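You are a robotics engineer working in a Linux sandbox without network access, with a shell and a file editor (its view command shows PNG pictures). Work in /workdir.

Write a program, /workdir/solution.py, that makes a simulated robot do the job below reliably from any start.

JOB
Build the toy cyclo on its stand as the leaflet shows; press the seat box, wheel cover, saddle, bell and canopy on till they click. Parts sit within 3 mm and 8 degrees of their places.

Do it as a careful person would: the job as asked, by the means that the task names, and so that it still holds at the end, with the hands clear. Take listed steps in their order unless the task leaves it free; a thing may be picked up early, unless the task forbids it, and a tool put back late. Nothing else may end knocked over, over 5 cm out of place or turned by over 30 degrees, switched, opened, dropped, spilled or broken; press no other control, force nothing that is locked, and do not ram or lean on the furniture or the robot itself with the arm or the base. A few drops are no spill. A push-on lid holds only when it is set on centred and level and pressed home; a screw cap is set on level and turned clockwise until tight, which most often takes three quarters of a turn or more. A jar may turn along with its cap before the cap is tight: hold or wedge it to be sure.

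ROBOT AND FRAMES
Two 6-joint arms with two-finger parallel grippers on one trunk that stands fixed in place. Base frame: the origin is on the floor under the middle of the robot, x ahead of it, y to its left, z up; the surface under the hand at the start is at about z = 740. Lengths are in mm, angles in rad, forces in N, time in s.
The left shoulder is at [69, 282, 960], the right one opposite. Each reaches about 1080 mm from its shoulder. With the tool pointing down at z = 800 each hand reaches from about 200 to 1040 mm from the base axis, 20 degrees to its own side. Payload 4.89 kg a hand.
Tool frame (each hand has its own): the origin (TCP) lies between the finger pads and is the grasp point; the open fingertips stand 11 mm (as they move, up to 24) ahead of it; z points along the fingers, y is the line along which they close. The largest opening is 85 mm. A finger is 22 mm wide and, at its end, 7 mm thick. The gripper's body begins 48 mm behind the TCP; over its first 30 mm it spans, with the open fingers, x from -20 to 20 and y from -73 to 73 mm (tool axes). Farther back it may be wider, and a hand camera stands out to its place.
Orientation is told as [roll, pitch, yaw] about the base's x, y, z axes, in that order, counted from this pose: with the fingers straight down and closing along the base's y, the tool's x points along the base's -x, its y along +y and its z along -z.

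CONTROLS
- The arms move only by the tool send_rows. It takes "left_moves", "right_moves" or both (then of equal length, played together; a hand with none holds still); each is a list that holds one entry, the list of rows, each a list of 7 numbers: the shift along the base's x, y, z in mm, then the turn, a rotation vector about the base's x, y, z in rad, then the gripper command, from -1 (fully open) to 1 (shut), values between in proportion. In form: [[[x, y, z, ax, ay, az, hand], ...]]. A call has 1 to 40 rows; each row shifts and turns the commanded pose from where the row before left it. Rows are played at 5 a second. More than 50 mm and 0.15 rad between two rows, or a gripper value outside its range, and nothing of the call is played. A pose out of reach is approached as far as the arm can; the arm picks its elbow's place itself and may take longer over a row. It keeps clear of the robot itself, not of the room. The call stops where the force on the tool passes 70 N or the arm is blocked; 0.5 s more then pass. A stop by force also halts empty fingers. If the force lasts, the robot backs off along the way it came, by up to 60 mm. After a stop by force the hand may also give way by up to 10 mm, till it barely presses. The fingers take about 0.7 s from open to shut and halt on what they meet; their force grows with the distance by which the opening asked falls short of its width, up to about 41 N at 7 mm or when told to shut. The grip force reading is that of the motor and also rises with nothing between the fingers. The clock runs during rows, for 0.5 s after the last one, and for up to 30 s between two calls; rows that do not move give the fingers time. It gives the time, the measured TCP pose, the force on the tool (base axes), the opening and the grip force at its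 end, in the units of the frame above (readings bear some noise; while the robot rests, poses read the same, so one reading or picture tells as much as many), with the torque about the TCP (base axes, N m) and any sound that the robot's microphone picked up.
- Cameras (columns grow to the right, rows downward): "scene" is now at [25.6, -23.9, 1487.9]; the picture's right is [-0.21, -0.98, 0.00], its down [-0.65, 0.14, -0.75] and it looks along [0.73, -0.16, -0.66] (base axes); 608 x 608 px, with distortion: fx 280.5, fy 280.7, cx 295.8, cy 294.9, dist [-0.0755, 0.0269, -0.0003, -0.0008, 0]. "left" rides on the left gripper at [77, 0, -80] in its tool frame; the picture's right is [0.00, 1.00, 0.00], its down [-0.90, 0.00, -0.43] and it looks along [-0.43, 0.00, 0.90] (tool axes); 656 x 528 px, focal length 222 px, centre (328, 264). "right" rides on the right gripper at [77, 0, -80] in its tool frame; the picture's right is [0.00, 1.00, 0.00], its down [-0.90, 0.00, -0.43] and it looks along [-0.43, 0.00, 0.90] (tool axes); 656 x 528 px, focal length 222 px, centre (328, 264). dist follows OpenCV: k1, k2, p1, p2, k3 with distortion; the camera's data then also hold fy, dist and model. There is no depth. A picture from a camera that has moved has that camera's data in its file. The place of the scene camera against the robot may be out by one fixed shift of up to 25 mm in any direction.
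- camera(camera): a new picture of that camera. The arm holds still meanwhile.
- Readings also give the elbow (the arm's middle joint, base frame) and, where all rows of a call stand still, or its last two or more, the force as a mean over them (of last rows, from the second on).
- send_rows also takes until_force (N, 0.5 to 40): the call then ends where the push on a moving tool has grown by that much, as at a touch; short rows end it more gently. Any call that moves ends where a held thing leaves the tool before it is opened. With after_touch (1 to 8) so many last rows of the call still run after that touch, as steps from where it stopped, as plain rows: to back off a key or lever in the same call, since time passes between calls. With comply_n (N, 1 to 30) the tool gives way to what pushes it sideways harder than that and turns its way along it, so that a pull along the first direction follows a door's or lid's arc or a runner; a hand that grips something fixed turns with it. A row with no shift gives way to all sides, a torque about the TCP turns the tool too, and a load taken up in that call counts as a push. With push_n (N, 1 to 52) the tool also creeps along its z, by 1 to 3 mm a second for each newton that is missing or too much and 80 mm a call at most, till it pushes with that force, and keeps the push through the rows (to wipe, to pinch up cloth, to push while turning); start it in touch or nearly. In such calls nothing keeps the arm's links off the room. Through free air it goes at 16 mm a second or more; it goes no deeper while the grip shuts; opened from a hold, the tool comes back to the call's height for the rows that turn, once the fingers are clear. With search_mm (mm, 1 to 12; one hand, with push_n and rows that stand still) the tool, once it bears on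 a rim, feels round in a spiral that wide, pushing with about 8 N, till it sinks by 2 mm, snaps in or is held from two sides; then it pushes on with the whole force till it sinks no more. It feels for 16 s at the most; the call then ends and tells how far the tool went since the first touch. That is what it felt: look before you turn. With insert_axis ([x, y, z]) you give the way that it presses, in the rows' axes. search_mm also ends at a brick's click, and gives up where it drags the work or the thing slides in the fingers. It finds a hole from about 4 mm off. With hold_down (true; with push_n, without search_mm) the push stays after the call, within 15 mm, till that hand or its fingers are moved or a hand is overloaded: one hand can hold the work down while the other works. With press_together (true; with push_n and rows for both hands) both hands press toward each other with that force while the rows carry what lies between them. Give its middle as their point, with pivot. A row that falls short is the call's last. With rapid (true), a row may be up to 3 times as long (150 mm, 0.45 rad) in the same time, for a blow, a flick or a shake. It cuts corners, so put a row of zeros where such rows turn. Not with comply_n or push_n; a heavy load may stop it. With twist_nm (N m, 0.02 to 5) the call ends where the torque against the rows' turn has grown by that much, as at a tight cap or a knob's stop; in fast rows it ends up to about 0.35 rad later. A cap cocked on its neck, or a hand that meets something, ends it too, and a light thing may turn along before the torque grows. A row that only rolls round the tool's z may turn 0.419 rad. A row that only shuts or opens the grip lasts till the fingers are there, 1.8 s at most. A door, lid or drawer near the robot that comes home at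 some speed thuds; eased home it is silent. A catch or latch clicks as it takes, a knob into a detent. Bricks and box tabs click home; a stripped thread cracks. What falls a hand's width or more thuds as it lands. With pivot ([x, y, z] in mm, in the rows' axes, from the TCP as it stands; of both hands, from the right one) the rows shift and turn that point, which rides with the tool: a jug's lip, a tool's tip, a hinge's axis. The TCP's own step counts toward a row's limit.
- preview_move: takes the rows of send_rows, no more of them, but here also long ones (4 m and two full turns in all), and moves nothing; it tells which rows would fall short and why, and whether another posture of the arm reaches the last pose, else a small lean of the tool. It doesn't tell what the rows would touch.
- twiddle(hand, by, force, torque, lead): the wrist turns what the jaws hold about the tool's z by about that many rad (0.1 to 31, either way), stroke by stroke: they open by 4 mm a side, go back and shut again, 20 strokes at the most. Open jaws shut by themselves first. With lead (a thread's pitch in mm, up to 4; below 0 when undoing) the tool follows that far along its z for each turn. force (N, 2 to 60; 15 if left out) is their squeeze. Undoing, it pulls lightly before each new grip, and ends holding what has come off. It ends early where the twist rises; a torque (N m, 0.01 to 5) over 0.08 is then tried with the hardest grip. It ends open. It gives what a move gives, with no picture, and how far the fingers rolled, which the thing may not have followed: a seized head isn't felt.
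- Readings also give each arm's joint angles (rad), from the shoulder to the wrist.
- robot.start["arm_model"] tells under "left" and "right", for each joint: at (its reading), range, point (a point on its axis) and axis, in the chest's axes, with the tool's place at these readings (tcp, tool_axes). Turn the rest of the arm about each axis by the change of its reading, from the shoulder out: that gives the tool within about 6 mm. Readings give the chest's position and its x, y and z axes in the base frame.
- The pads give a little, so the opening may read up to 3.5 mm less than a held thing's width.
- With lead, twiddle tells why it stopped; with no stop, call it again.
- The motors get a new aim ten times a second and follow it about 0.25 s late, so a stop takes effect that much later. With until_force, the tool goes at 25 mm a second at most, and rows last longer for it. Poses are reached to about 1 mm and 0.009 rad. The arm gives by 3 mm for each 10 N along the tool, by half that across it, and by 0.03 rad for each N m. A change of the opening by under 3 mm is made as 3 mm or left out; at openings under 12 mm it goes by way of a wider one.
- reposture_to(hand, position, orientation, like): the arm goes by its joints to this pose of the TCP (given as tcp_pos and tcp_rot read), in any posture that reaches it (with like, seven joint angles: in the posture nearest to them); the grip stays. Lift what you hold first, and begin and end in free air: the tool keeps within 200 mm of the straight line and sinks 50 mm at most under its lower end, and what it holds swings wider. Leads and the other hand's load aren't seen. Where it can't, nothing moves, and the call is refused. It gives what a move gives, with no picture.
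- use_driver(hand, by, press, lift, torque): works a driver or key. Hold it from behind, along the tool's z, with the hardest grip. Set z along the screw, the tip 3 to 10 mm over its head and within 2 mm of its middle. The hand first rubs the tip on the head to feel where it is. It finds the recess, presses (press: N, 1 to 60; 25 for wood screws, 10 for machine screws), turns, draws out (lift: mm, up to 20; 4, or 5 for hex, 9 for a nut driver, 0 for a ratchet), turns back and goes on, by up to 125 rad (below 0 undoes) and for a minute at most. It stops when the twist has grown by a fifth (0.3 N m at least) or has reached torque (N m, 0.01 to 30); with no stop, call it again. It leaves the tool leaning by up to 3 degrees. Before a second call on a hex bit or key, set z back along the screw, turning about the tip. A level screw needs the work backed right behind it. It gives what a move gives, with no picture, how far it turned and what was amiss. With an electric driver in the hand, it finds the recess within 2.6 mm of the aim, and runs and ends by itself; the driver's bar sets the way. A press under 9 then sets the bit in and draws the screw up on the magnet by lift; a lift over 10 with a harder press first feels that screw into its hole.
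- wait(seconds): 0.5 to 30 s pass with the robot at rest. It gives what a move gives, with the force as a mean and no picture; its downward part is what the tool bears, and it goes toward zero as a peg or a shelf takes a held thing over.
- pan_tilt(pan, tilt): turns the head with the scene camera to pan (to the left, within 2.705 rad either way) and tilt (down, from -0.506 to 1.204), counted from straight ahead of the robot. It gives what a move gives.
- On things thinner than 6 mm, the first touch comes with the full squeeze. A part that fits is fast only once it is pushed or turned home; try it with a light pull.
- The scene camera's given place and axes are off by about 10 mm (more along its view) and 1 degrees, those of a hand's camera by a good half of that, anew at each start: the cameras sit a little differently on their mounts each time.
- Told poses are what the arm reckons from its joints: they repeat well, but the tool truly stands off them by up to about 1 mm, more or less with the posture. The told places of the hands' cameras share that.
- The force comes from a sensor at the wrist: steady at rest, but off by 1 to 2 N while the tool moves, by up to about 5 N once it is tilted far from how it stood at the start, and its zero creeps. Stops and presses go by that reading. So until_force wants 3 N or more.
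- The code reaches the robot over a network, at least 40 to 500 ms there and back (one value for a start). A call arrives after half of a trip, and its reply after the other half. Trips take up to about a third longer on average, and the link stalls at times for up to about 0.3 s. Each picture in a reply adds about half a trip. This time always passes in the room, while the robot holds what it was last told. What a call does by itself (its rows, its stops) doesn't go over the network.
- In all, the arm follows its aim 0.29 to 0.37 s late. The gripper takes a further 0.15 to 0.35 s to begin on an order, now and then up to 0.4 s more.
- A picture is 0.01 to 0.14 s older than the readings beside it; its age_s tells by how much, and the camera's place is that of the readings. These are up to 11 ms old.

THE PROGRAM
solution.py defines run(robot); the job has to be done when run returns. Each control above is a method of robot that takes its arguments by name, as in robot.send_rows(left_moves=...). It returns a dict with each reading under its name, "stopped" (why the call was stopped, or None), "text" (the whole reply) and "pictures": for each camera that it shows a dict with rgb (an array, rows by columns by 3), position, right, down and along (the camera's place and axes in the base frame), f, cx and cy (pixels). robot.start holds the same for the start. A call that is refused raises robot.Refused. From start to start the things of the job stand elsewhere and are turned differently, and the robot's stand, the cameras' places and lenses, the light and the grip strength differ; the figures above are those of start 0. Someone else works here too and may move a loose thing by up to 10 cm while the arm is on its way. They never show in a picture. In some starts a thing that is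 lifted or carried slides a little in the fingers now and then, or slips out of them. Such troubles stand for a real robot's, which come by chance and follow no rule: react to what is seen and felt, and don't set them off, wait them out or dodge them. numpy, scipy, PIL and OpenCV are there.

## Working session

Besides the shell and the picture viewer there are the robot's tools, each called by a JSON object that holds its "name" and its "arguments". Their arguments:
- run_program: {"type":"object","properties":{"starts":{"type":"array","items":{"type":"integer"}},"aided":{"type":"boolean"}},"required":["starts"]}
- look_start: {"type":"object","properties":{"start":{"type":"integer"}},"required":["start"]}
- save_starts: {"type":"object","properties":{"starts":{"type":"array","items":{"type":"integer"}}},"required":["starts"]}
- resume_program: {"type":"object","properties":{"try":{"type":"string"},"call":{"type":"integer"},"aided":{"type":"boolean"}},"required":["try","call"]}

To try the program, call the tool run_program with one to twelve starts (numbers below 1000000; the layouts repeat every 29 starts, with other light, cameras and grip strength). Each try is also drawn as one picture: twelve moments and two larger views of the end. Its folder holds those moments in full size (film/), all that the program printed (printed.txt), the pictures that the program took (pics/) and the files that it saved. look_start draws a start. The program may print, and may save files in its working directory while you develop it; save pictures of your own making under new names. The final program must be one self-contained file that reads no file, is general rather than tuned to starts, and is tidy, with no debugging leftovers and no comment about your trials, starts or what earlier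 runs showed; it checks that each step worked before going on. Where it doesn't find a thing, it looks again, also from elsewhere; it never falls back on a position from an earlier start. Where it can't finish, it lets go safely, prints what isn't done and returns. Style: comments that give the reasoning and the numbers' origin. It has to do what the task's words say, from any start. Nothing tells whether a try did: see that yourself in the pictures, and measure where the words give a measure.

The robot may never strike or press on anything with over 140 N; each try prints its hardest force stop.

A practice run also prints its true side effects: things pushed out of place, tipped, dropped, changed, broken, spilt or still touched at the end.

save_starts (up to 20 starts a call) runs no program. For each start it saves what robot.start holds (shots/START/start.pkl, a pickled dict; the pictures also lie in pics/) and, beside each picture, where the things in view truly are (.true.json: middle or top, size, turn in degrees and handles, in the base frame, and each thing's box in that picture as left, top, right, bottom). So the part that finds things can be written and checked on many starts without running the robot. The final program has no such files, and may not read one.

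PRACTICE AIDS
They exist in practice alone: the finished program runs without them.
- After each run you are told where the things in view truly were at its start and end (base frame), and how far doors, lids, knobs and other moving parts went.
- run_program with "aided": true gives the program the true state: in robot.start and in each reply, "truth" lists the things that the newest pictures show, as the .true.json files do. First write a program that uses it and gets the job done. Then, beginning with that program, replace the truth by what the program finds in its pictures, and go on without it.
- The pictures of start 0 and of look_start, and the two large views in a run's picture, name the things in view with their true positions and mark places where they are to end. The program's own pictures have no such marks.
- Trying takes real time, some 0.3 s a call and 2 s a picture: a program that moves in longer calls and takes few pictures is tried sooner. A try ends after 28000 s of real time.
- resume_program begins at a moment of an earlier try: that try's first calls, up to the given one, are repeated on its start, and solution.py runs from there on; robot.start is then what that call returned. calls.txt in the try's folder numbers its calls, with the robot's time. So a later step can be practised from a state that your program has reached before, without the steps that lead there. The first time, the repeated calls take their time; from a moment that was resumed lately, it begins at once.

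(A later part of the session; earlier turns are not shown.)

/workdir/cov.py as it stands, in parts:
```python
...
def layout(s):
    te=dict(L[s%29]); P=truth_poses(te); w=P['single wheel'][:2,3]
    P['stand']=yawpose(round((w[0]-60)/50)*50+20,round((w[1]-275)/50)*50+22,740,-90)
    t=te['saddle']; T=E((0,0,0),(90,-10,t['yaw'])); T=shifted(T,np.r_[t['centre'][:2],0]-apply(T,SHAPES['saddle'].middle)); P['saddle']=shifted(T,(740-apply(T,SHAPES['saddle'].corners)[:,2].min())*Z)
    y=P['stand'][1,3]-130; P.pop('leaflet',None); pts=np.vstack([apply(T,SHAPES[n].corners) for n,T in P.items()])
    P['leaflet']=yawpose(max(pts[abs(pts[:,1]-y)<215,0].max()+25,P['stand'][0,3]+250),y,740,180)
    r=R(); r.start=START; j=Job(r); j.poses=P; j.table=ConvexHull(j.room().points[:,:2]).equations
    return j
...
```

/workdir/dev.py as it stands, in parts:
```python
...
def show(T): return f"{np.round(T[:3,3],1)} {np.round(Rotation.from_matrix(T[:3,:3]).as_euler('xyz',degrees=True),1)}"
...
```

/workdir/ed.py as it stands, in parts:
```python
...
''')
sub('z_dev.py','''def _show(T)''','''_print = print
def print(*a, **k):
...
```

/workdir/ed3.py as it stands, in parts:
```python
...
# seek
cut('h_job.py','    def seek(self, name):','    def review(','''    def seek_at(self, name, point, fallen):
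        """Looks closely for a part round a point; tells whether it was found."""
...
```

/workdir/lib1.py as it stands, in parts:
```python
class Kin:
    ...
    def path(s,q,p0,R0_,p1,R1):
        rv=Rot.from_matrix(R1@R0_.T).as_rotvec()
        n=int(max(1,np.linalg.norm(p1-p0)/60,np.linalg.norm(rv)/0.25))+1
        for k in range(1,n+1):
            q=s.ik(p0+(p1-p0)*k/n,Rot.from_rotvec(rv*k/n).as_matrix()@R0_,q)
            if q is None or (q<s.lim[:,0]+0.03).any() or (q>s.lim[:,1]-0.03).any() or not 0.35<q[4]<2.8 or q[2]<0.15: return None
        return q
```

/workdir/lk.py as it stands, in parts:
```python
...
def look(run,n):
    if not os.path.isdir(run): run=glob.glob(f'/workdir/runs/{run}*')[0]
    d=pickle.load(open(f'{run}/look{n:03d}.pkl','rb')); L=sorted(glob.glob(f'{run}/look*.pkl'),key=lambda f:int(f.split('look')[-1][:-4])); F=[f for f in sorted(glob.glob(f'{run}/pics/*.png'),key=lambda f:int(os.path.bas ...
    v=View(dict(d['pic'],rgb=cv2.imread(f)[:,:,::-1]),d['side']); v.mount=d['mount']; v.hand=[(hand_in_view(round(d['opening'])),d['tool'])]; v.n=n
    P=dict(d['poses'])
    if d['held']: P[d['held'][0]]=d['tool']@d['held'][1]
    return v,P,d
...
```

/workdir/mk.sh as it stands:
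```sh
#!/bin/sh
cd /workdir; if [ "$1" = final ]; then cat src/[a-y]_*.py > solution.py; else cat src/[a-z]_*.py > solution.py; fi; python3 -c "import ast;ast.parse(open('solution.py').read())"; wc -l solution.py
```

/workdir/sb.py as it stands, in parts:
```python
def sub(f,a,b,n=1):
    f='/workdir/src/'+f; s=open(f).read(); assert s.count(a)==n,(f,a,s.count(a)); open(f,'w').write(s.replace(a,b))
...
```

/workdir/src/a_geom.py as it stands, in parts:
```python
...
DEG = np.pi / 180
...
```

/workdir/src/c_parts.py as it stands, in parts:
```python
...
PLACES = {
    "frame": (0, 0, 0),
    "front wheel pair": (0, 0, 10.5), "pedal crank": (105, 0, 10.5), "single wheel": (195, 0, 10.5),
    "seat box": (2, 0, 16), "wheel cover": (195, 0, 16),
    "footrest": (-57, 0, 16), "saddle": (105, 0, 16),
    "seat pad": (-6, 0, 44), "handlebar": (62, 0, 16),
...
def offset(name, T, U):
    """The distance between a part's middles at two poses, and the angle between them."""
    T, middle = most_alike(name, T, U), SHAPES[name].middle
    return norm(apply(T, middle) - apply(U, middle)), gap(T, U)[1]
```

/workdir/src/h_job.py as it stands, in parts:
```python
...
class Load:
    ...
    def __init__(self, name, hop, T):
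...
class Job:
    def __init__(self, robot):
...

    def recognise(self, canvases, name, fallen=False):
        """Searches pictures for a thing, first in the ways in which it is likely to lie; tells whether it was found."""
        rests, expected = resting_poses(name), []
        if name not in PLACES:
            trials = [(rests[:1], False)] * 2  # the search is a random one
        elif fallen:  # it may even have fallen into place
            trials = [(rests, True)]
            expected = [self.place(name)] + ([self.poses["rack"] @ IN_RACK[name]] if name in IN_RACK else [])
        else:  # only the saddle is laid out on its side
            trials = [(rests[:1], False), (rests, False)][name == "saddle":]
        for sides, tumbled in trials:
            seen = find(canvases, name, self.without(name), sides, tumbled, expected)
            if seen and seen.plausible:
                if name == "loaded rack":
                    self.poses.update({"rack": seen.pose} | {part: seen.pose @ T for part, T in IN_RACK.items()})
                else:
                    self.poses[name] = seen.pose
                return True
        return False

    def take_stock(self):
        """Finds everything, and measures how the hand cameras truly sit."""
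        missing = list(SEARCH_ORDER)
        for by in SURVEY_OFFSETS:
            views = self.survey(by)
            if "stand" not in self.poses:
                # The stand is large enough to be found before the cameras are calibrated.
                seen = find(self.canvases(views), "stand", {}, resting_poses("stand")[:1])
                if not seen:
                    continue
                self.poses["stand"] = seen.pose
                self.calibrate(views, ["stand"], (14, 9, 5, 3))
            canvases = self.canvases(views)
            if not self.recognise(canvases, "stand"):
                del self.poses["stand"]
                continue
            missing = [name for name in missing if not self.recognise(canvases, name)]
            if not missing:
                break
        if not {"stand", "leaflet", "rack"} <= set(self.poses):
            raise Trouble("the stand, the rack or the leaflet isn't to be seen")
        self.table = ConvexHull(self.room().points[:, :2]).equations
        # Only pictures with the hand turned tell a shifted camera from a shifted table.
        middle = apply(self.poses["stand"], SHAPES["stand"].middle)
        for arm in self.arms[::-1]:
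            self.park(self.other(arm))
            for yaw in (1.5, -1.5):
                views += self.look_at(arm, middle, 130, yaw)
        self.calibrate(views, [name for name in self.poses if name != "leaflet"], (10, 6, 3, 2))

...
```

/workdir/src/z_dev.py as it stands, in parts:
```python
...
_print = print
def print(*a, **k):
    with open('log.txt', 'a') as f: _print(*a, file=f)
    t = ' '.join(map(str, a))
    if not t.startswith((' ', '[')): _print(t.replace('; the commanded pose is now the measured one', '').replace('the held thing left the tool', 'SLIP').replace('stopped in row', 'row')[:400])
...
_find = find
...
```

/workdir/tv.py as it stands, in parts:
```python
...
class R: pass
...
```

```bash
cd /workdir && python3 - <<'E'
from sb import *
sub('z_dev.py','''def print(*a, **k):
''','''def print(*a, **k):
    if k: return _print(*a, **k)
''')
E
./mk.sh; cp -r src src_v11
for d in runs/051_*; do echo "== $d snaps $(grep -c 'HEARD.*snap' $d/log.txt) pops $(grep -c 'HEARD.*pop' $d/log.txt)"; grep -v -E '^[0-9]+ (left|right)' $d/log.txt | grep -E '^[a-z ]+: |ROUGH|via|STOP' | cut -c1-130; done
```

```text
2327 solution.py
== runs/051_start133 snaps 5 pops 0
[193] saddle: right via [ 727.8 -400.   740. ] [  0.   0. 180.] w=43.2 open 48/63 tilt 38/53 cost 8.4 at [ 575. -580.] (1.2s)
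== runs/051_start134 snaps 5 pops 0
[194] saddle: right via [ 480.  -247.8  740. ] [ 0.  0. 90.] w=43.2 open 63/63 tilt 46/45 cost 6.8 at [ 778. -384.] (0.3s)
== runs/051_start135 snaps 5 pops 0
frame: the fingers met something on their way to the frame
[203] saddle: right via [ 527.8 -350.   740. ] [  0.   0. 180.] w=43.2 open 63/63 tilt 45/45 cost 6.7 at [ 514. -287.] (0.3s)
== runs/051_start136 snaps 5 pops 0
[191] saddle: right via [ 527.8 -350.   740. ] [  0.   0. 180.] w=43.2 open 63/63 tilt 38/53 cost 6.9 at [ 734. -482.] (0.4s)
== runs/051_start137 snaps 5 pops 0
[196] saddle: right via [530.  -22.8 740. ] [ 0.  0. 90.] w=43.2 open 63/63 tilt 31/60 cost 7.2 at [ 635. -177.] (1.0s)
== runs/051_start138 snaps 5 pops 0
[28] canopy: left via [680. -25. 740.] [ 0.  0. 90.] w=53.8 open 74/74 tilt 15/15 cost 2.4 at [935.   4.] (1.1s)
[217] saddle: right via [707.8 175.3 749.9] [85.2  0.  45. ] w=37.8 open 58/58 tilt 13/12 cost 2.4 at [ 912. -522.] (1.8s)
[241] saddle: left via [722.3 145.4 742.6] [ 15.   0. 135.] w=10 open 30/30 tilt 21/52 cost 7.5 at [709. 173.] (1.1s)
[263] saddle: left via [732.2 150.  740. ] [0. 0. 0.] w=43.2 open 63/63 tilt 31/60 cost 8.0 at [740. 133.] (0.2s)
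== runs/051_start139 snaps 5 pops 0
   STOP 38 stopped in row 5 (left hand): the held thing left the tool; the commanded pose is now the measured o [478.2 179.9 769.8
frame: stopped in row 5 (left hand): the held thing left the tool; the commanded pose is now the measured one
footrest: the footrest isn't recognised in the fingers
[246] saddle: right via [431.6 -98.4 740. ] [ 0.  0. 45.] w=10 open 30/30 tilt 31/60 cost 10.4 at [ 459. -262.] (1.2s)
   STOP 364 stopped in row 19 (right hand): the held thing left the tool; the commanded pose is now the measured [ 796.4 -331.8  7
backrest: stopped in row 19 (right hand): the held thing left the tool; the commanded pose is now the measured one
[373] backrest: right via [428.3 -51.7 740. ] [   0.    0. -135.] w=53.8 open 74/74 tilt 37/52 cost 6.2 at [ 801. -200.] (0.3s)
== runs/051_start140 snaps 5 pops 0
[28] canopy: right via [480.   0. 740.] [0. 0. 0.] w=53.8 open 68/74 tilt 0/0 cost 1.1 at [794.  -6.] (0.4s)
frame: the fingers met something on their way to the canopy
[119] seat box: right ROUGH via [480. -25. 740.] [  -0.     0.  -145.4] w=55.352599524127264 open 75/75 tilt 0/0 cost 3.6 at [ 554
seat box: the seat box isn't where it was
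[130] seat box: right ROUGH via [480. -25. 740.] [ 0.   0.  79.7] w=45.6528263877655 open 66/66 tilt 0/0 cost 3.7 at [ 554. -172.]
seat box: not where it was: backrest
[228] saddle: right via [ 480.  -122.8  740. ] [ 0.  0. 90.] w=43.2 open 63/63 tilt 45/45 cost 6.8 at [ 544. -467.] (0.6s)
```

```bash
cd /workdir && f(){ grep -v -E '^[0-9]+ (left|right)' runs/051_start$1/log.txt | cut -c1-200; }; echo 135; f 135 | head -8; grep -E '^(3[0-9]|29) ' runs/051_start135/log.txt | head -8; echo 139; f 139 | grep -B5 -A8 "isn't recog"; echo 140; f 140 | head -32; grep -E '^(3[0-9]|29) ' runs/051_start140/log.txt | head -8
```

```text
135
   mounts ['[-2.4 -1.6 -3.8] [-0.3 -0.5 -0.4]', '[5.1 2.5 4.2] [0.1 0.4 0.3]'] stand [570.2  72.2 739.9] [ -0.  -0. -90.]
[28] frame: left FINAL w=21.8 open 42/42 tilt 0/0 cost 1.5 at [351. 121.] (0.2s)
frame: the fingers met something on their way to the frame
   [42] find frame (3 views, 6t, 5s) area 0.92 edges 0.74/1281 [301.8 141.2 739.8] [ 0.  -0.  11.3] mid [377. 156. 753.] {}
[42] frame: left FINAL w=21.8 open 42/42 tilt 0/0 cost 1.5 at [302. 141.] (0.1s)
[60] front wheel pair: left FINAL w=9.3 open 29/29 tilt 0/0 cost 0.9 at [715. 324.] (0.4s)
[78] pedal crank: left FINAL w=36 open 56/56 tilt 0/0 cost 2.9 at [526. 325.] (2.7s)
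[96] single wheel: left FINAL w=9.3 open 29/29 tilt 0/0 cost 1.7 at [611. 326.] (0.4s)
29 left 0 0 0.0 0.0 0.0 566.5 -12.2 897.0 0.0 -0.6 0.1 42.5
30 left 0 0 -161.677 145.159 -59.321 404.9 132.6 837.8 -0.1 -0.1 0.4 42.5
32 left 0 0 0.361 0.468 -20.145 404.8 133.7 817.4 0.4 -0.1 0.1 42.5
33 left 1 0 0.462 -0.635 -49.745 405.8 132.8 786.9 -0.2 -0.2 1.4 42.5
34 left 0 0 0.0 0.0 0.0 405.7 132.8 787.0 0.6 0.1 0.9 42.5
35 left 0 0 -0.001 0.004 70.0 404.9 133.3 856.8 0.0 -0.5 0.2 42.5
36 left 0 0 0.0 0.0 0.0 404.9 133.3 856.9 -0.1 0.0 0.1 85.0
37 left 0 0 14.605 -35.147 93.1 419.8 97.9 950.5 0.1 0.0 0.3 85.0
139
[151] wheel cover: right FINAL w=46.8 open 67/67 tilt 0/0 cost 1.0 at [ 497. -142.] (0.1s)
   HEARD 189 snap 22
[191] footrest: left FINAL w=53.6 open 74/74 tilt 0/0 cost 1.5 at [764. -98.] (0.2s)
   [206] SLID [ 2.43  0.05 -2.42] [ 0.14 -0.34 -0.19] shift [ 1.25 -0.62  0.55] sup 0.34/15 0.01/39 0.17/-34 0.06/-38 0.12/-18 0.08/-13 of 40
   [209] grip [-0.35  0.08 -0.05] [-0.06 -0.13  0.06] shift [ 1.21 -0.54  0.82] sup 0.25/24 0.32/27 0.06/-18 0.04/-32 0.03/0 0.12/-13 of 44
footrest: the footrest isn't recognised in the fingers
   [214] SLID [-1.91 -0.25  1.54] [-0.03  1.04  0.08] shift [-0.16 -0.59 -0.67] sup 0.48/14 0.48/26 0.54/29 0.55/28 0.06/-41 0.04/-13 of 43
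   [226] find footrest (3 views, 6t, 3s) area 0.73 edges 0.80/211 [763.1 -98.9 741.2] [  0.1   0.1 103.3] mid [ 764. -103.  761.] {}
[226] footrest: left FINAL w=53.6 open 74/74 tilt 0/0 cost 1.5 at [763. -99.] (0.1s)
[246] saddle: right via [431.6 -98.4 740. ] [ 0.  0. 45.] w=10 open 30/30 tilt 31/60 cost 10.4 at [ 459. -262.] (1.2s)
   [259] SLID [-1.07 -0.44 -1.79] [ 0.01 -2.95 -0.28] shift [-0.36 -0.17 -0.44] sup 0.79/29 0.80/27 0.79/30 0.80/47 0.78/39 0.82/51 of 78
[263] saddle: right FINAL w=43.2 open 63/63 tilt 0/0 cost 0.9 at [432. -98.] (0.2s)
   [280] touch 4 N at [ 0.18 -0.24  0.6 ]
   HEARD 291 snap 22
140
   [18] find backrest (8 views, 1, 4s) area 0.62 edges 0.13/268 [ 541.3 -162.   740. ] [ -0.    0.  144.7] mid [ 543. -163.  785.] {}
   [18] find backrest (8 views, 6, 6s) area 0.87 edges 0.33/374 [ 558.6 -137.4  747.6] [  8.6 -80.2  69.1] mid [ 549. -181.  753.] {}
   mounts ['[ 0.2 -0.4  2.1] [ 0.6 -0.8  0.4]', '[  2.7   3.7 -13.1] [-0.6 -0.4 -0.3]'] stand [669.9  22.  740.2] [  0.1   0.  -90. ]
[28] canopy: right via [480.   0. 740.] [0. 0. 0.] w=53.8 open 68/74 tilt 0/0 cost 1.1 at [794.  -6.] (0.4s)
frame: the fingers met something on their way to the canopy
   [43] find canopy (3 views, 6t, 2s) area 0.88 edges 0.86/717 [854.3  12.6 740.2] [ -0.    0.  -88.4] mid [854.  13. 750.] {}
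[43] frame: left FINAL w=21.8 open 42/42 tilt 0/0 cost 1.6 at [627. 145.] (0.3s)
[63] front wheel pair: left FINAL w=9.3 open 29/29 tilt 0/0 cost 1.0 at [815. 274.] (0.6s)
[82] pedal crank: left FINAL w=36 open 56/56 tilt 0/0 cost 3.0 at [625. 276.] (3.0s)
[100] single wheel: left FINAL w=9.3 open 29/29 tilt 0/0 cost 1.8 at [710. 275.] (0.5s)
   [119] seat single wheel [-1.59  0.24  0.98] [ 0.14 -0.01 -0.31] sup 0.42/77
[119] seat box: right ROUGH via [480. -25. 740.] [  -0.     0.  -145.4] w=55.352599524127264 open 75/75 tilt 0/0 cost 3.6 at [ 554. -171.] (36.3s)
   [123] find seat box (1 views, 1, 0s) area 0.53 edges 0.83/32 [ 459.  -275.4  740. ] [ 0.  -0.  12.2] mid [ 459. -275.  759.] {}
seat box: the seat box isn't where it was
   [130] find seat box (3 views, 1, 0s) area 0.25 edges 0.71/133 [ 554.4 -171.6  740. ] [ 0.   0.  79.7] mid [ 554. -172.  759.] {}
[130] seat box: right ROUGH via [480. -25. 740.] [ 0.   0.  79.7] w=45.6528263877655 open 66/66 tilt 0/0 cost 3.7 at [ 554. -172.] (35.3s)
   [133] find seat box (1 views, 1, 0s) area 0.21 edges 0.62/70 [ 554.3 -171.8  740. ] [ 0.   0.  79.5] mid [ 554. -172.  759.] {}
seat box: not where it was: backrest
   [140] find backrest (3 views, 1, 1s) area 0.75 edges 0.62/198 [ 485.5 -269.4  740.1] [ 0.  -0.  12.3] mid [ 483. -270.  785.] {}
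[140] seat box: right FINAL w=67.6 open 85/82 tilt 0/0 cost 1.4 at [ 554. -172.] (0.1s)
   HEARD 167 snap 16
[168] wheel cover: right FINAL w=46.8 open 67/67 tilt 0/0 cost 1.0 at [ 731. -339.] (0.1s)
   HEARD 207 snap 30
[209] footrest: right FINAL w=53.6 open 59/74 tilt 0/0 cost 2.4 at [ 831. -344.] (0.3s)
[228] saddle: right via [ 480.  -122.8  740. ] [ 0.  0. 90.] w=43.2 open 63/63 tilt 45/45 cost 6.8 at [ 544. -467.] (0.6s)
[244] saddle: right FINAL w=43.2 open 63/63 tilt 0/0 cost 0.9 at [ 480. -123.] (0.1s)
   [261] touch 4 N at [0.09 0.04 6.72]
   HEARD 273 snap 22
[274] seat pad: right FINAL w=49.6 open 70/64 tilt 0/0 cost 1.3 at [ 810. -488.] (0.1s)
[293] handlebar: right FINAL w=19.8 open 40/40 tilt 0/0 cost 2.1 at [ 762. -418.] (0.5s)
[312] bell: right FINAL w=17.9 open 38/38 tilt 0/0 cost 1.5 at [ 661. -605.] (2.4s)
   HEARD 337 snap 12
29 left 0 0 -264.9 551.2 162.9 400.5 490.0 1059.2 0.6 -0.2 0.1 85.2
30 right 0 0 0.0 0.0 0.0 399.8 -490.0 1059.9 0.0 0.0 0.5 68.4
31 right 0 0 392.206 454.356 -225.986 792.5 -35.4 834.8 0.0 0.3 0.5 68.4
33 right 0 0 -0.801 -0.336 -20.922 791.3 -36.2 814.0 0.3 0.3 0.6 68.4
34 right 1 0 0.36 0.466 -50.122 791.6 -36.0 775.0 -0.7 -0.5 2.5 68.4
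35 right 0 0 0.0 0.0 0.0 791.4 -36.0 775.1 -0.7 0.0 2.4 68.4
36 right 0 0 0.055 -0.003 70.0 791.6 -36.1 844.8 0.3 0.1 0.2 68.0
37 right 0 0 0.0 0.0 0.0 791.6 -36.0 845.0 0.2 0.2 0.3 85.2
```

```bash
cd /workdir && cat lk.py tv.py
```

```text
# lk.py run n1 n2 ... : overlay of the model on saved looks (env S scale, C crop or P part, N columns, RAW)
from dev import *
def look(run,n):
    if not os.path.isdir(run): run=glob.glob(f'/workdir/runs/{run}*')[0]
    d=pickle.load(open(f'{run}/look{n:03d}.pkl','rb')); L=sorted(glob.glob(f'{run}/look*.pkl'),key=lambda f:int(f.split('look')[-1][:-4])); F=[f for f in sorted(glob.glob(f'{run}/pics/*.png'),key=lambda f:int(os.path.basename(f).split('_')[0])) if '/000_' not in f and 'scene' not in f]; f=F[len(F)-len(L)+L.index(f'{run}/look{n:03d}.pkl')]
    v=View(dict(d['pic'],rgb=cv2.imread(f)[:,:,::-1]),d['side']); v.mount=d['mount']; v.hand=[(hand_in_view(round(d['opening'])),d['tool'])]; v.n=n
    P=dict(d['poses'])
    if d['held']: P[d['held'][0]]=d['tool']@d['held'][1]
    return v,P,d
def looks(run): return sorted(int(f.split('look')[-1][:-4]) for f in glob.glob(glob.glob(f'/workdir/runs/{run}*')[0]+'/look*.pkl'))
def zoom(v,P,name,size=440,raw=False,T=None):
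    T=P[name] if T is None else T
    px=v.project(apply(T,SHAPES[name].corners)); c=(px.min(0)+px.max(0))/2; h=max((px.max(0)-px.min(0)).max()/2*1.25,20); S=size/(2*h)
    M=np.array([[S,0,size/2-S*c[0]],[0,S,size/2-S*c[1]]]); im=cv2.warpAffine((255*(v.rgb[:,:,::-1]/255)**0.8).astype('u1'),M,(size,size),flags=cv2.INTER_CUBIC)
    if not raw:
        pts,ac,due,cr=outline(v,SHAPES[name],T,[(SHAPES[m],U) for m,U in P.items() if m!=name])
        for p,k in zip(v.project(apply(T,pts))@M[:,:2].T+M[:,2],cr): cv2.circle(im,(int(round(p[0])),int(round(p[1]))),1,(255,255,0) if k else (255,0,255),-1)
    cv2.putText(im,str(v.n),(5,20),0,0.7,(0,255,0),2); return im
if __name__=='__main__':
    ims=[]; S=float(os.environ.get('S',1)); crop=eval(os.environ.get('C','(0,0,656,450)'))
    for n in map(int,sys.argv[2:]):
        v,P,d=look(sys.argv[1],n)
        if os.environ.get('P'):
            name=os.environ['P']; T=P.get(name); 
            if T is None: T=last
            last=T; ims.append(zoom(v,P,name,raw=bool(os.environ.get('RAW')),T=T)); continue
        im=overlay(v,P if not os.environ.get('RAW') else {},S,crop).copy(); cv2.putText(im,str(n),(5,20),0,0.7,(0,255,0),2); ims.append(im)
    cv2.imwrite('v/a.png',tile(ims,int(os.environ.get('N',3))))
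# top view of a state: tv.py run call [part]
from dev import *
class R: pass
def job(run,n):
    r=R(); r.start=pickle.load(open('shots/3/start.pkl','rb')); j=Job(r)
    st=pickle.load(open(glob.glob(f'runs/{run}*')[0]+f'/state{n:03d}.pkl','rb'))
    for k in ('poses','table','placed','clicked','sagging','lost','presses'): setattr(j,k,st[k])
    return j
def top(P,centre,half=160,size=560,hands=()):
    im=np.full((size,size,3),235,'u1'); s=size/(2*half)
    px=lambda p:np.c_[size/2-(p[:,1]-centre[1])*s,size/2-(p[:,0]-centre[0])*s].astype(np.int32)
    items=[(apply(T,so.corners),so.paint) for n,T in P.items() for so in SHAPES[n].solids]
    for c,paint in sorted(items,key=lambda c:c[0][:,2].max()):
        t=TINTS[PAINT[paint]]; b=np.exp(t[0])*200; col=np.clip([b*np.exp(-t[1]/3-2*t[2]/3),b*np.exp(-t[1]/3+t[2]/3),b*np.exp(2*t[1]/3+t[2]/3)],0,255)
        h=cv2.convexHull(px(c)); cv2.fillConvexPoly(im,h,col.tolist()); cv2.polylines(im,[h],True,(60,60,60))
    for T,op in hands:
        for so in hand_solids(round(op),False): cv2.polylines(im,[cv2.convexHull(px(apply(T,so.corners)))],True,(255,0,255))
    return im
if __name__=='__main__':
    ims=[]
    for a in sys.argv[1:]:
        run,n,part=a.split(','); j=job(run,int(n)); ims.append(top(j.poses,apply(j.poses[part],SHAPES[part].middle)))
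    cv2.imwrite('v/a.png',tile(ims,3))
```

```bash
cd /workdir && rm -f v/a.png; P=footrest N=3 python3 lk.py 051_start139 206 209 214; cat sv2.py | head -40; cat runs/04[4-6]*/printed.txt runs/050*/printed.txt runs/051*/log.txt | grep -E '^   \[(18|36|54)\] find' | cut -c1-110
```

```text
from dev import *
import sys
s=sys.argv[1]
out,te,ts=pickle.load(open(f'runs/008_start{s}/survey.pkl','rb'))
ims=[o[1]['rgb'][:,:,::-1] for o in out]
cv2.imwrite('v/a.png',tile([ims[i] for i in (0,1,2,7,6,5)],3))
for n,t in te.items(): print(n,t)
   [18] find backrest (8 views, 1, 4s) area 0.62 edges 0.13/268 [ 541.3 -162.   740. ] [ -0.    0.  144.7] mid
   [18] find backrest (8 views, 6, 6s) area 0.87 edges 0.33/374 [ 558.6 -137.4  747.6] [  8.6 -80.2  69.1] mid
```

View /workdir/v/a.png

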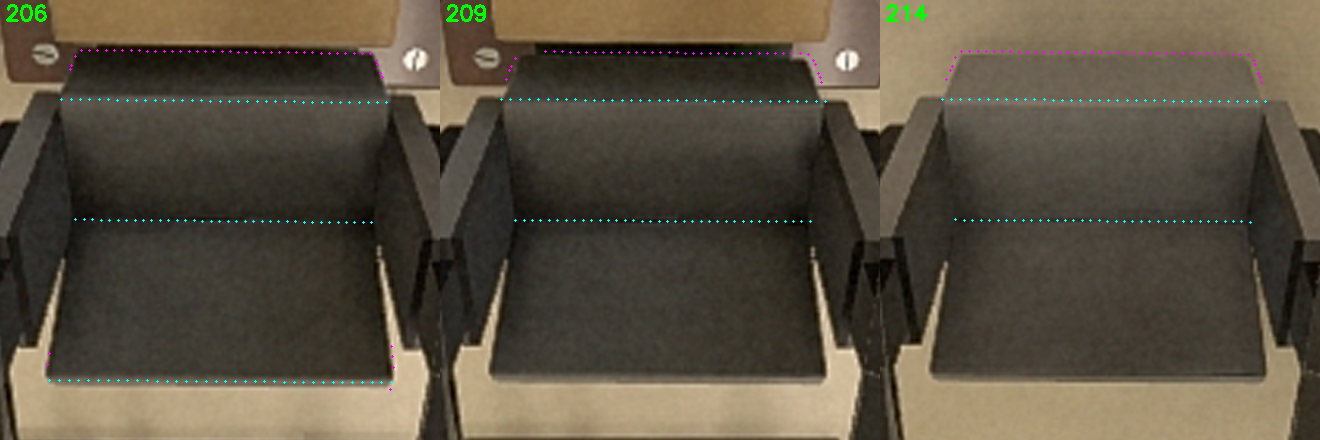

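```bash
cd /workdir && cat cov.py | head -40; sed -n 1,30p dev.py; ls runs | wc -l; for d in runs/*; do [ -f $d/look004.pkl ] && [ -d $d/pics ] && [ $(ls $d/pics | wc -l) -gt 10 ] && echo $d; done | wc -l; ls runs/051_start140 | head -14 | tr '\n' ' '
```

```text
# cov.py mode seeds... : planning coverage. modes: nominal (layouts), drop (random falls), move
from tv import *
L=pickle.load(open('layouts.pkl','rb')); START=pickle.load(open('shots/3/start.pkl','rb'))
def E(p,e): return pose(p,Rotation.from_euler('xyz',e,degrees=True).as_matrix())
def layout(s):
    te=dict(L[s%29]); P=truth_poses(te); w=P['single wheel'][:2,3]
    P['stand']=yawpose(round((w[0]-60)/50)*50+20,round((w[1]-275)/50)*50+22,740,-90)
    t=te['saddle']; T=E((0,0,0),(90,-10,t['yaw'])); T=shifted(T,np.r_[t['centre'][:2],0]-apply(T,SHAPES['saddle'].middle)); P['saddle']=shifted(T,(740-apply(T,SHAPES['saddle'].corners)[:,2].min())*Z)
    y=P['stand'][1,3]-130; P.pop('leaflet',None); pts=np.vstack([apply(T,SHAPES[n].corners) for n,T in P.items()])
    P['leaflet']=yawpose(max(pts[abs(pts[:,1]-y)<215,0].max()+25,P['stand'][0,3]+250),y,740,180)
    r=R(); r.start=START; j=Job(r); j.poses=P; j.table=ConvexHull(j.room().points[:,:2]).equations
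    return j
tl=lambda s,h: round(np.degrees(np.arccos(min(1,-(s.part @ h.grasp.tool)[2, 2]))))
def patch(n,g):
    sh=SHAPES[n]; p=apply(inv(g.tool),sh.skin); nn=sh.skin_normal@g.tool[:3,:3]; tip=fingertip(g.width)
    on=(abs(p[:,0])<11)&(p[:,2]<tip)&(p[:,2]>tip-38)
    return min(sh.skin_area[on&(k*nn[:,1]>0.85)&(k*p[:,1]>g.width/2-1.2)].sum() for k in (1,-1))
def finish(j,m,early=True):
    out=[]
    for _ in range(8):
        t=time.time(); e=early and j.hemmed_in(); n=e or m; T=j.poses[n]
        try: h=j.plan(n,bool(e))
        except Trouble: j.poses[n]=T; return out+[f'FAIL {n}'],False
        out.append(f"{n[:8]} {h.arm.side[0]}{' ASIDE' if e else '' if h.final else ' VIA'} w{h.grasp.width:.0f} t{tl(h.start,h)}/{tl(h.end,h)} a{patch(n,h.grasp):.0f} c{h.cost:.1f} {time.time()-t:.0f}s")
        j.poses[n]=T=h.end.part
        rest=max(resting_poses(n),key=lambda r:max(r[2,:3]@(T@q)[2,:3] for q in SAME_AFTER[n]))
        if not h.final and n not in IN_RACK and max(rest[2,:3]@(T@q)[2,:3] for q in SAME_AFTER[n])<0.99:
            if T[2,2]>0.5: rest=resting_poses(n)[0]
            out[-1]=out[-1].replace('VIA','VIA-LEAN'); U=pose(axes=swing_onto(T[:3,:3]@rest[2,:3],Z)@T[:3,:3]); U=shifted(U,apply(T,SHAPES[n].middle)-apply(U,SHAPES[n].middle))
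            j.poses[n]=shifted(U,(740-apply(U,SHAPES[n].corners)[:,2].min())*Z)
        if h.final: j.placed.append(m); return out,True
    return out+['LOOP'],False
def dropped(seed,upright=False,part=None):
    g=np.random.default_rng(seed); j=layout(seed); names=list(PLACES); k=names.index(part) if part else int(g.integers(len(names))); m=names[k]
    for n in names[:k]: j.poses[n]=j.place(n); j.placed.append(n)
    a,b=apply(j.poses[m],SHAPES[m].middle),apply(j.place(m),SHAPES[m].middle); known=j.without(m); rests=resting_poses(m)
    if m in IN_RACK: rests=rests[1:] if m=='single wheel' else rests
    for _ in range(500):
        T=E((0,0,0),(0,0,g.uniform(0,360)))@rests[0 if upright else g.integers(len(rests))]
        c=a+(b-a)*(0 if upright else g.uniform(0,1)**2)+g.normal(0,40,3); T=shifted(T,c*(1,1,0))
import pickle,glob,json,sys,os,time
for _f in sorted(glob.glob('/workdir/src/[a-y]_*.py')): exec(compile(open(_f).read(),_f,'exec'))
np.set_printoptions(precision=2,suppress=True,linewidth=170)
def loadview(f):
    d=pickle.load(open(f,'rb')); side,p=list(d['pictures'].items())[0]
    v=View(p,side); v.d=d; v.name=os.path.basename(f)[:-4]; return v
def tile(ims,cols):
    h=max(i.shape[0] for i in ims); w=max(i.shape[1] for i in ims)
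    ims=[np.pad(i,((0,h-i.shape[0]),(0,w-i.shape[1]),(0,0))) for i in ims]
    while len(ims)%cols: ims.append(np.zeros_like(ims[0]))
    return np.vstack([np.hstack(ims[i:i+cols]) for i in range(0,len(ims),cols)])
def yawpose(x,y,z,deg): return pose((x,y,z),rot(Z*deg*DEG))
def survey(s):
    out,te,ts=pickle.load(open(f'/workdir/runs/008_start{s}/survey.pkl','rb'))
    views=[]
    for side,p,tool,op in out:
        v=View(p,side); v.hand=[(hand_in_view(round(op)),tool)]; views.append(v)
    return views,te
def truth_poses(te):
    P={}
    for n,t in te.items():
        n={'cyclo frame':'frame'}.get(n,n); c=np.array(t['centre']); R=rot(Z*t['yaw']*DEG)
        if n=='leaflet':
            R=rot(Z*(t['yaw']-90)*DEG); P[n]=pose(np.r_[c[:2],740]+R@(96.5,0,0),R); continue
        if n=='saddle' and t['tilt']>45: continue
        if n in('single wheel','pedal crank','front wheel pair'): P[n]=pose(c,R@rot(-15*DEG*Y)); continue
        m=SHAPES[n].middle
        P[n]=pose(np.r_[c[:2],740]-R@(m[0],m[1],0),R)
    if 'single wheel' in P: P['rack']=yawpose(*P['single wheel'][:2,3],740,-90)
    return P
120
50
calls.txt film film.png log.txt look004.pkl look006.pkl look008.pkl look010.pkl look012.pkl look014.pkl look016.pkl look018.pkl look021.pkl look023.pkl 
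```

```bash
cd /workdir && cat > ed.py <<'E'
from sb import *
sub('h_job.py','''    def recognise(self, canvases, name, fallen=False):
        """Searches pictures for a thing, first in the ways in which it is likely to lie; tells whether it was found."""
''','''    def recognise(self, canvases, name, fallen=False, least=0.0):
        """Searches pictures for a thing, first in the ways in which it is likely to lie; tells whether it was found.

        least is the share of its borders that has to show.
        """
''')
sub('h_job.py','''            if seen and seen.plausible:
                if name == "loaded rack":''','''            if seen and seen.plausible and seen.support.share >= least:
                if name == "loaded rack":''')
sub('h_job.py','''            missing = [name for name in missing if not self.recognise(canvases, name)]
''','''            for least in (0.5, 0):  # clear sightings first, lest one wooden part be taken for another
                missing = [name for name in missing if not self.recognise(canvases, name, least=least)]
''')
E
python3 ed.py; cat > t49.py <<'E'
# t49.py k n seed : survey recognition on saved runs
from lk import *
import cov, re
G=Job.__init__.__globals__
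runs=[d for d in sorted(glob.glob('runs/*')) if os.path.exists(d+'/look004.pkl') and os.path.exists(d+'/look018.pkl') and len(glob.glob(d+'/pics/*'))>10]
if len(sys.argv)>4: runs=[r for r in runs if any(a in r for a in sys.argv[4:])]
k,n,seed=map(int,sys.argv[1:4]); _find=G['find']
for run in runs[k::n]:
    s=int(run.split('start')[1]); truth=cov.layout(s).poses; G['RANDOM']=np.random.default_rng(seed); log=[]
    def f(c,name,known,rests,*a):
        r=_find(c,name,known,rests,*a); log.append((name,len(rests),r)); return r
    G['find']=f
    views=[look(run,m)[0] for m in range(4,19,2)]
    for v in views: v.mount=np.eye(4)
    r=cov.R(); r.start=cov.START; j=Job(r); calls=[]
    j.survey=lambda by:(calls.append(1),views)[1]; j.park=lambda a:None; j.look_at=lambda *a:[]; t=time.time()
    try: j.take_stock()
    except Trouble as e: print(run,e); continue
    bad=[f'{m} {d:.0f}mm {a/DEG:.0f}deg' for m in PLACES for d,a in [offset(m,j.poses[m],truth[m]) if m in j.poses else (999,0)] if (d>8 or a>12*DEG) and not (m=='saddle' and d<8)]
    names=[l[0] for l in log]
    print(run[5:],f'{time.time()-t:.0f}s surveys {len(calls)}','BAD '*bool(bad),bad or '',[f'{m}/{k} '+(f'{r.paint_share:.2f} {r.support.share:.2f}' if r else '-') for m,k,r in log if m!='stand' and (names.count(m)>1 or r.support.share<0.55)] or '',flush=True)
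E
export OMP_NUM_THREADS=1 OPENBLAS_NUM_THREADS=1; (python3 t49.py 0 2 0 > o1.txt 2>&1 &  python3 t49.py 1 2 0 > o2.txt 2>&1; wait); cat o1.txt o2.txt | cut -c1-250
```

```text
032_start100 23s surveys 1   
032_start96 24s surveys 1   
032_start98 23s surveys 1   
043_start103 24s surveys 1   
043_start105 22s surveys 1   
043_start107 23s surveys 1   
043_start109 22s surveys 1   
043_start111 28s surveys 1   ['backrest/1 0.46 0.10', 'backrest/6 0.85 0.18', 'backrest/1 0.82 0.69']
043_start113 25s surveys 1   
044_start104 22s surveys 1   
044_start108 22s surveys 1   
044_start112 23s surveys 1   
044_start115 20s surveys 1   
046_start117 19s surveys 1   
046_start119 17s surveys 1   
046_start121 19s surveys 1   
046_start123 22s surveys 1   
050_start125 22s surveys 1   
050_start127 22s surveys 1   
050_start129 24s surveys 1   
050_start131 22s surveys 1   
051_start133 22s surveys 1   
051_start135 25s surveys 1   
051_start137 22s surveys 1   
051_start139 21s surveys 1   
032_start95 24s surveys 1   
032_start97 25s surveys 1   
032_start99 23s surveys 1   
043_start104 23s surveys 1   
043_start106 23s surveys 1   
043_start108 23s surveys 1   
043_start110 22s surveys 1   
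043_start112 25s surveys 1   
043_start114 25s surveys 1   
044_start107 22s surveys 1   
044_start110 22s surveys 1   
044_start113 22s surveys 1   
044_start116 20s surveys 1   
046_start118 18s surveys 1   
046_start120 18s surveys 1   
046_start122 18s surveys 1   ['wheel cover/1 0.96 0.53', 'handlebar/1 0.47 0.53']
046_start124 20s surveys 1   
050_start126 23s surveys 1   
050_start128 21s surveys 1   
050_start130 23s surveys 1   
050_start132 24s surveys 1   
051_start134 23s surveys 1   
051_start136 24s surveys 1   
051_start138 22s surveys 1   
051_start140 24s surveys 1   ['backrest/1 0.62 0.13', 'backrest/6 0.87 0.33', 'backrest/1 0.89 0.76']
```

```bash
cd /workdir && ./mk.sh && cat > tr.sh <<'E'
#!/bin/bash
# tr.sh prefix : the unusual lines of a batch
for d in /workdir/runs/$1*; do echo "== $(basename $d) snaps $(grep -c 'HEARD.*snap' $d/log.txt) pops $(grep -c 'HEARD.*pop' $d/log.txt) thuds $(grep -c 'HEARD.*thud' $d/log.txt) $(grep 'seat canopy' $d/log.txt | tail -1 | cut -c22-)"; grep -E 'ROUGH|STOP' $d/log.txt | grep -v 'left the tool' | cut -c1-150; done
E
chmod +x tr.sh
```

```text
2331 solution.py
```

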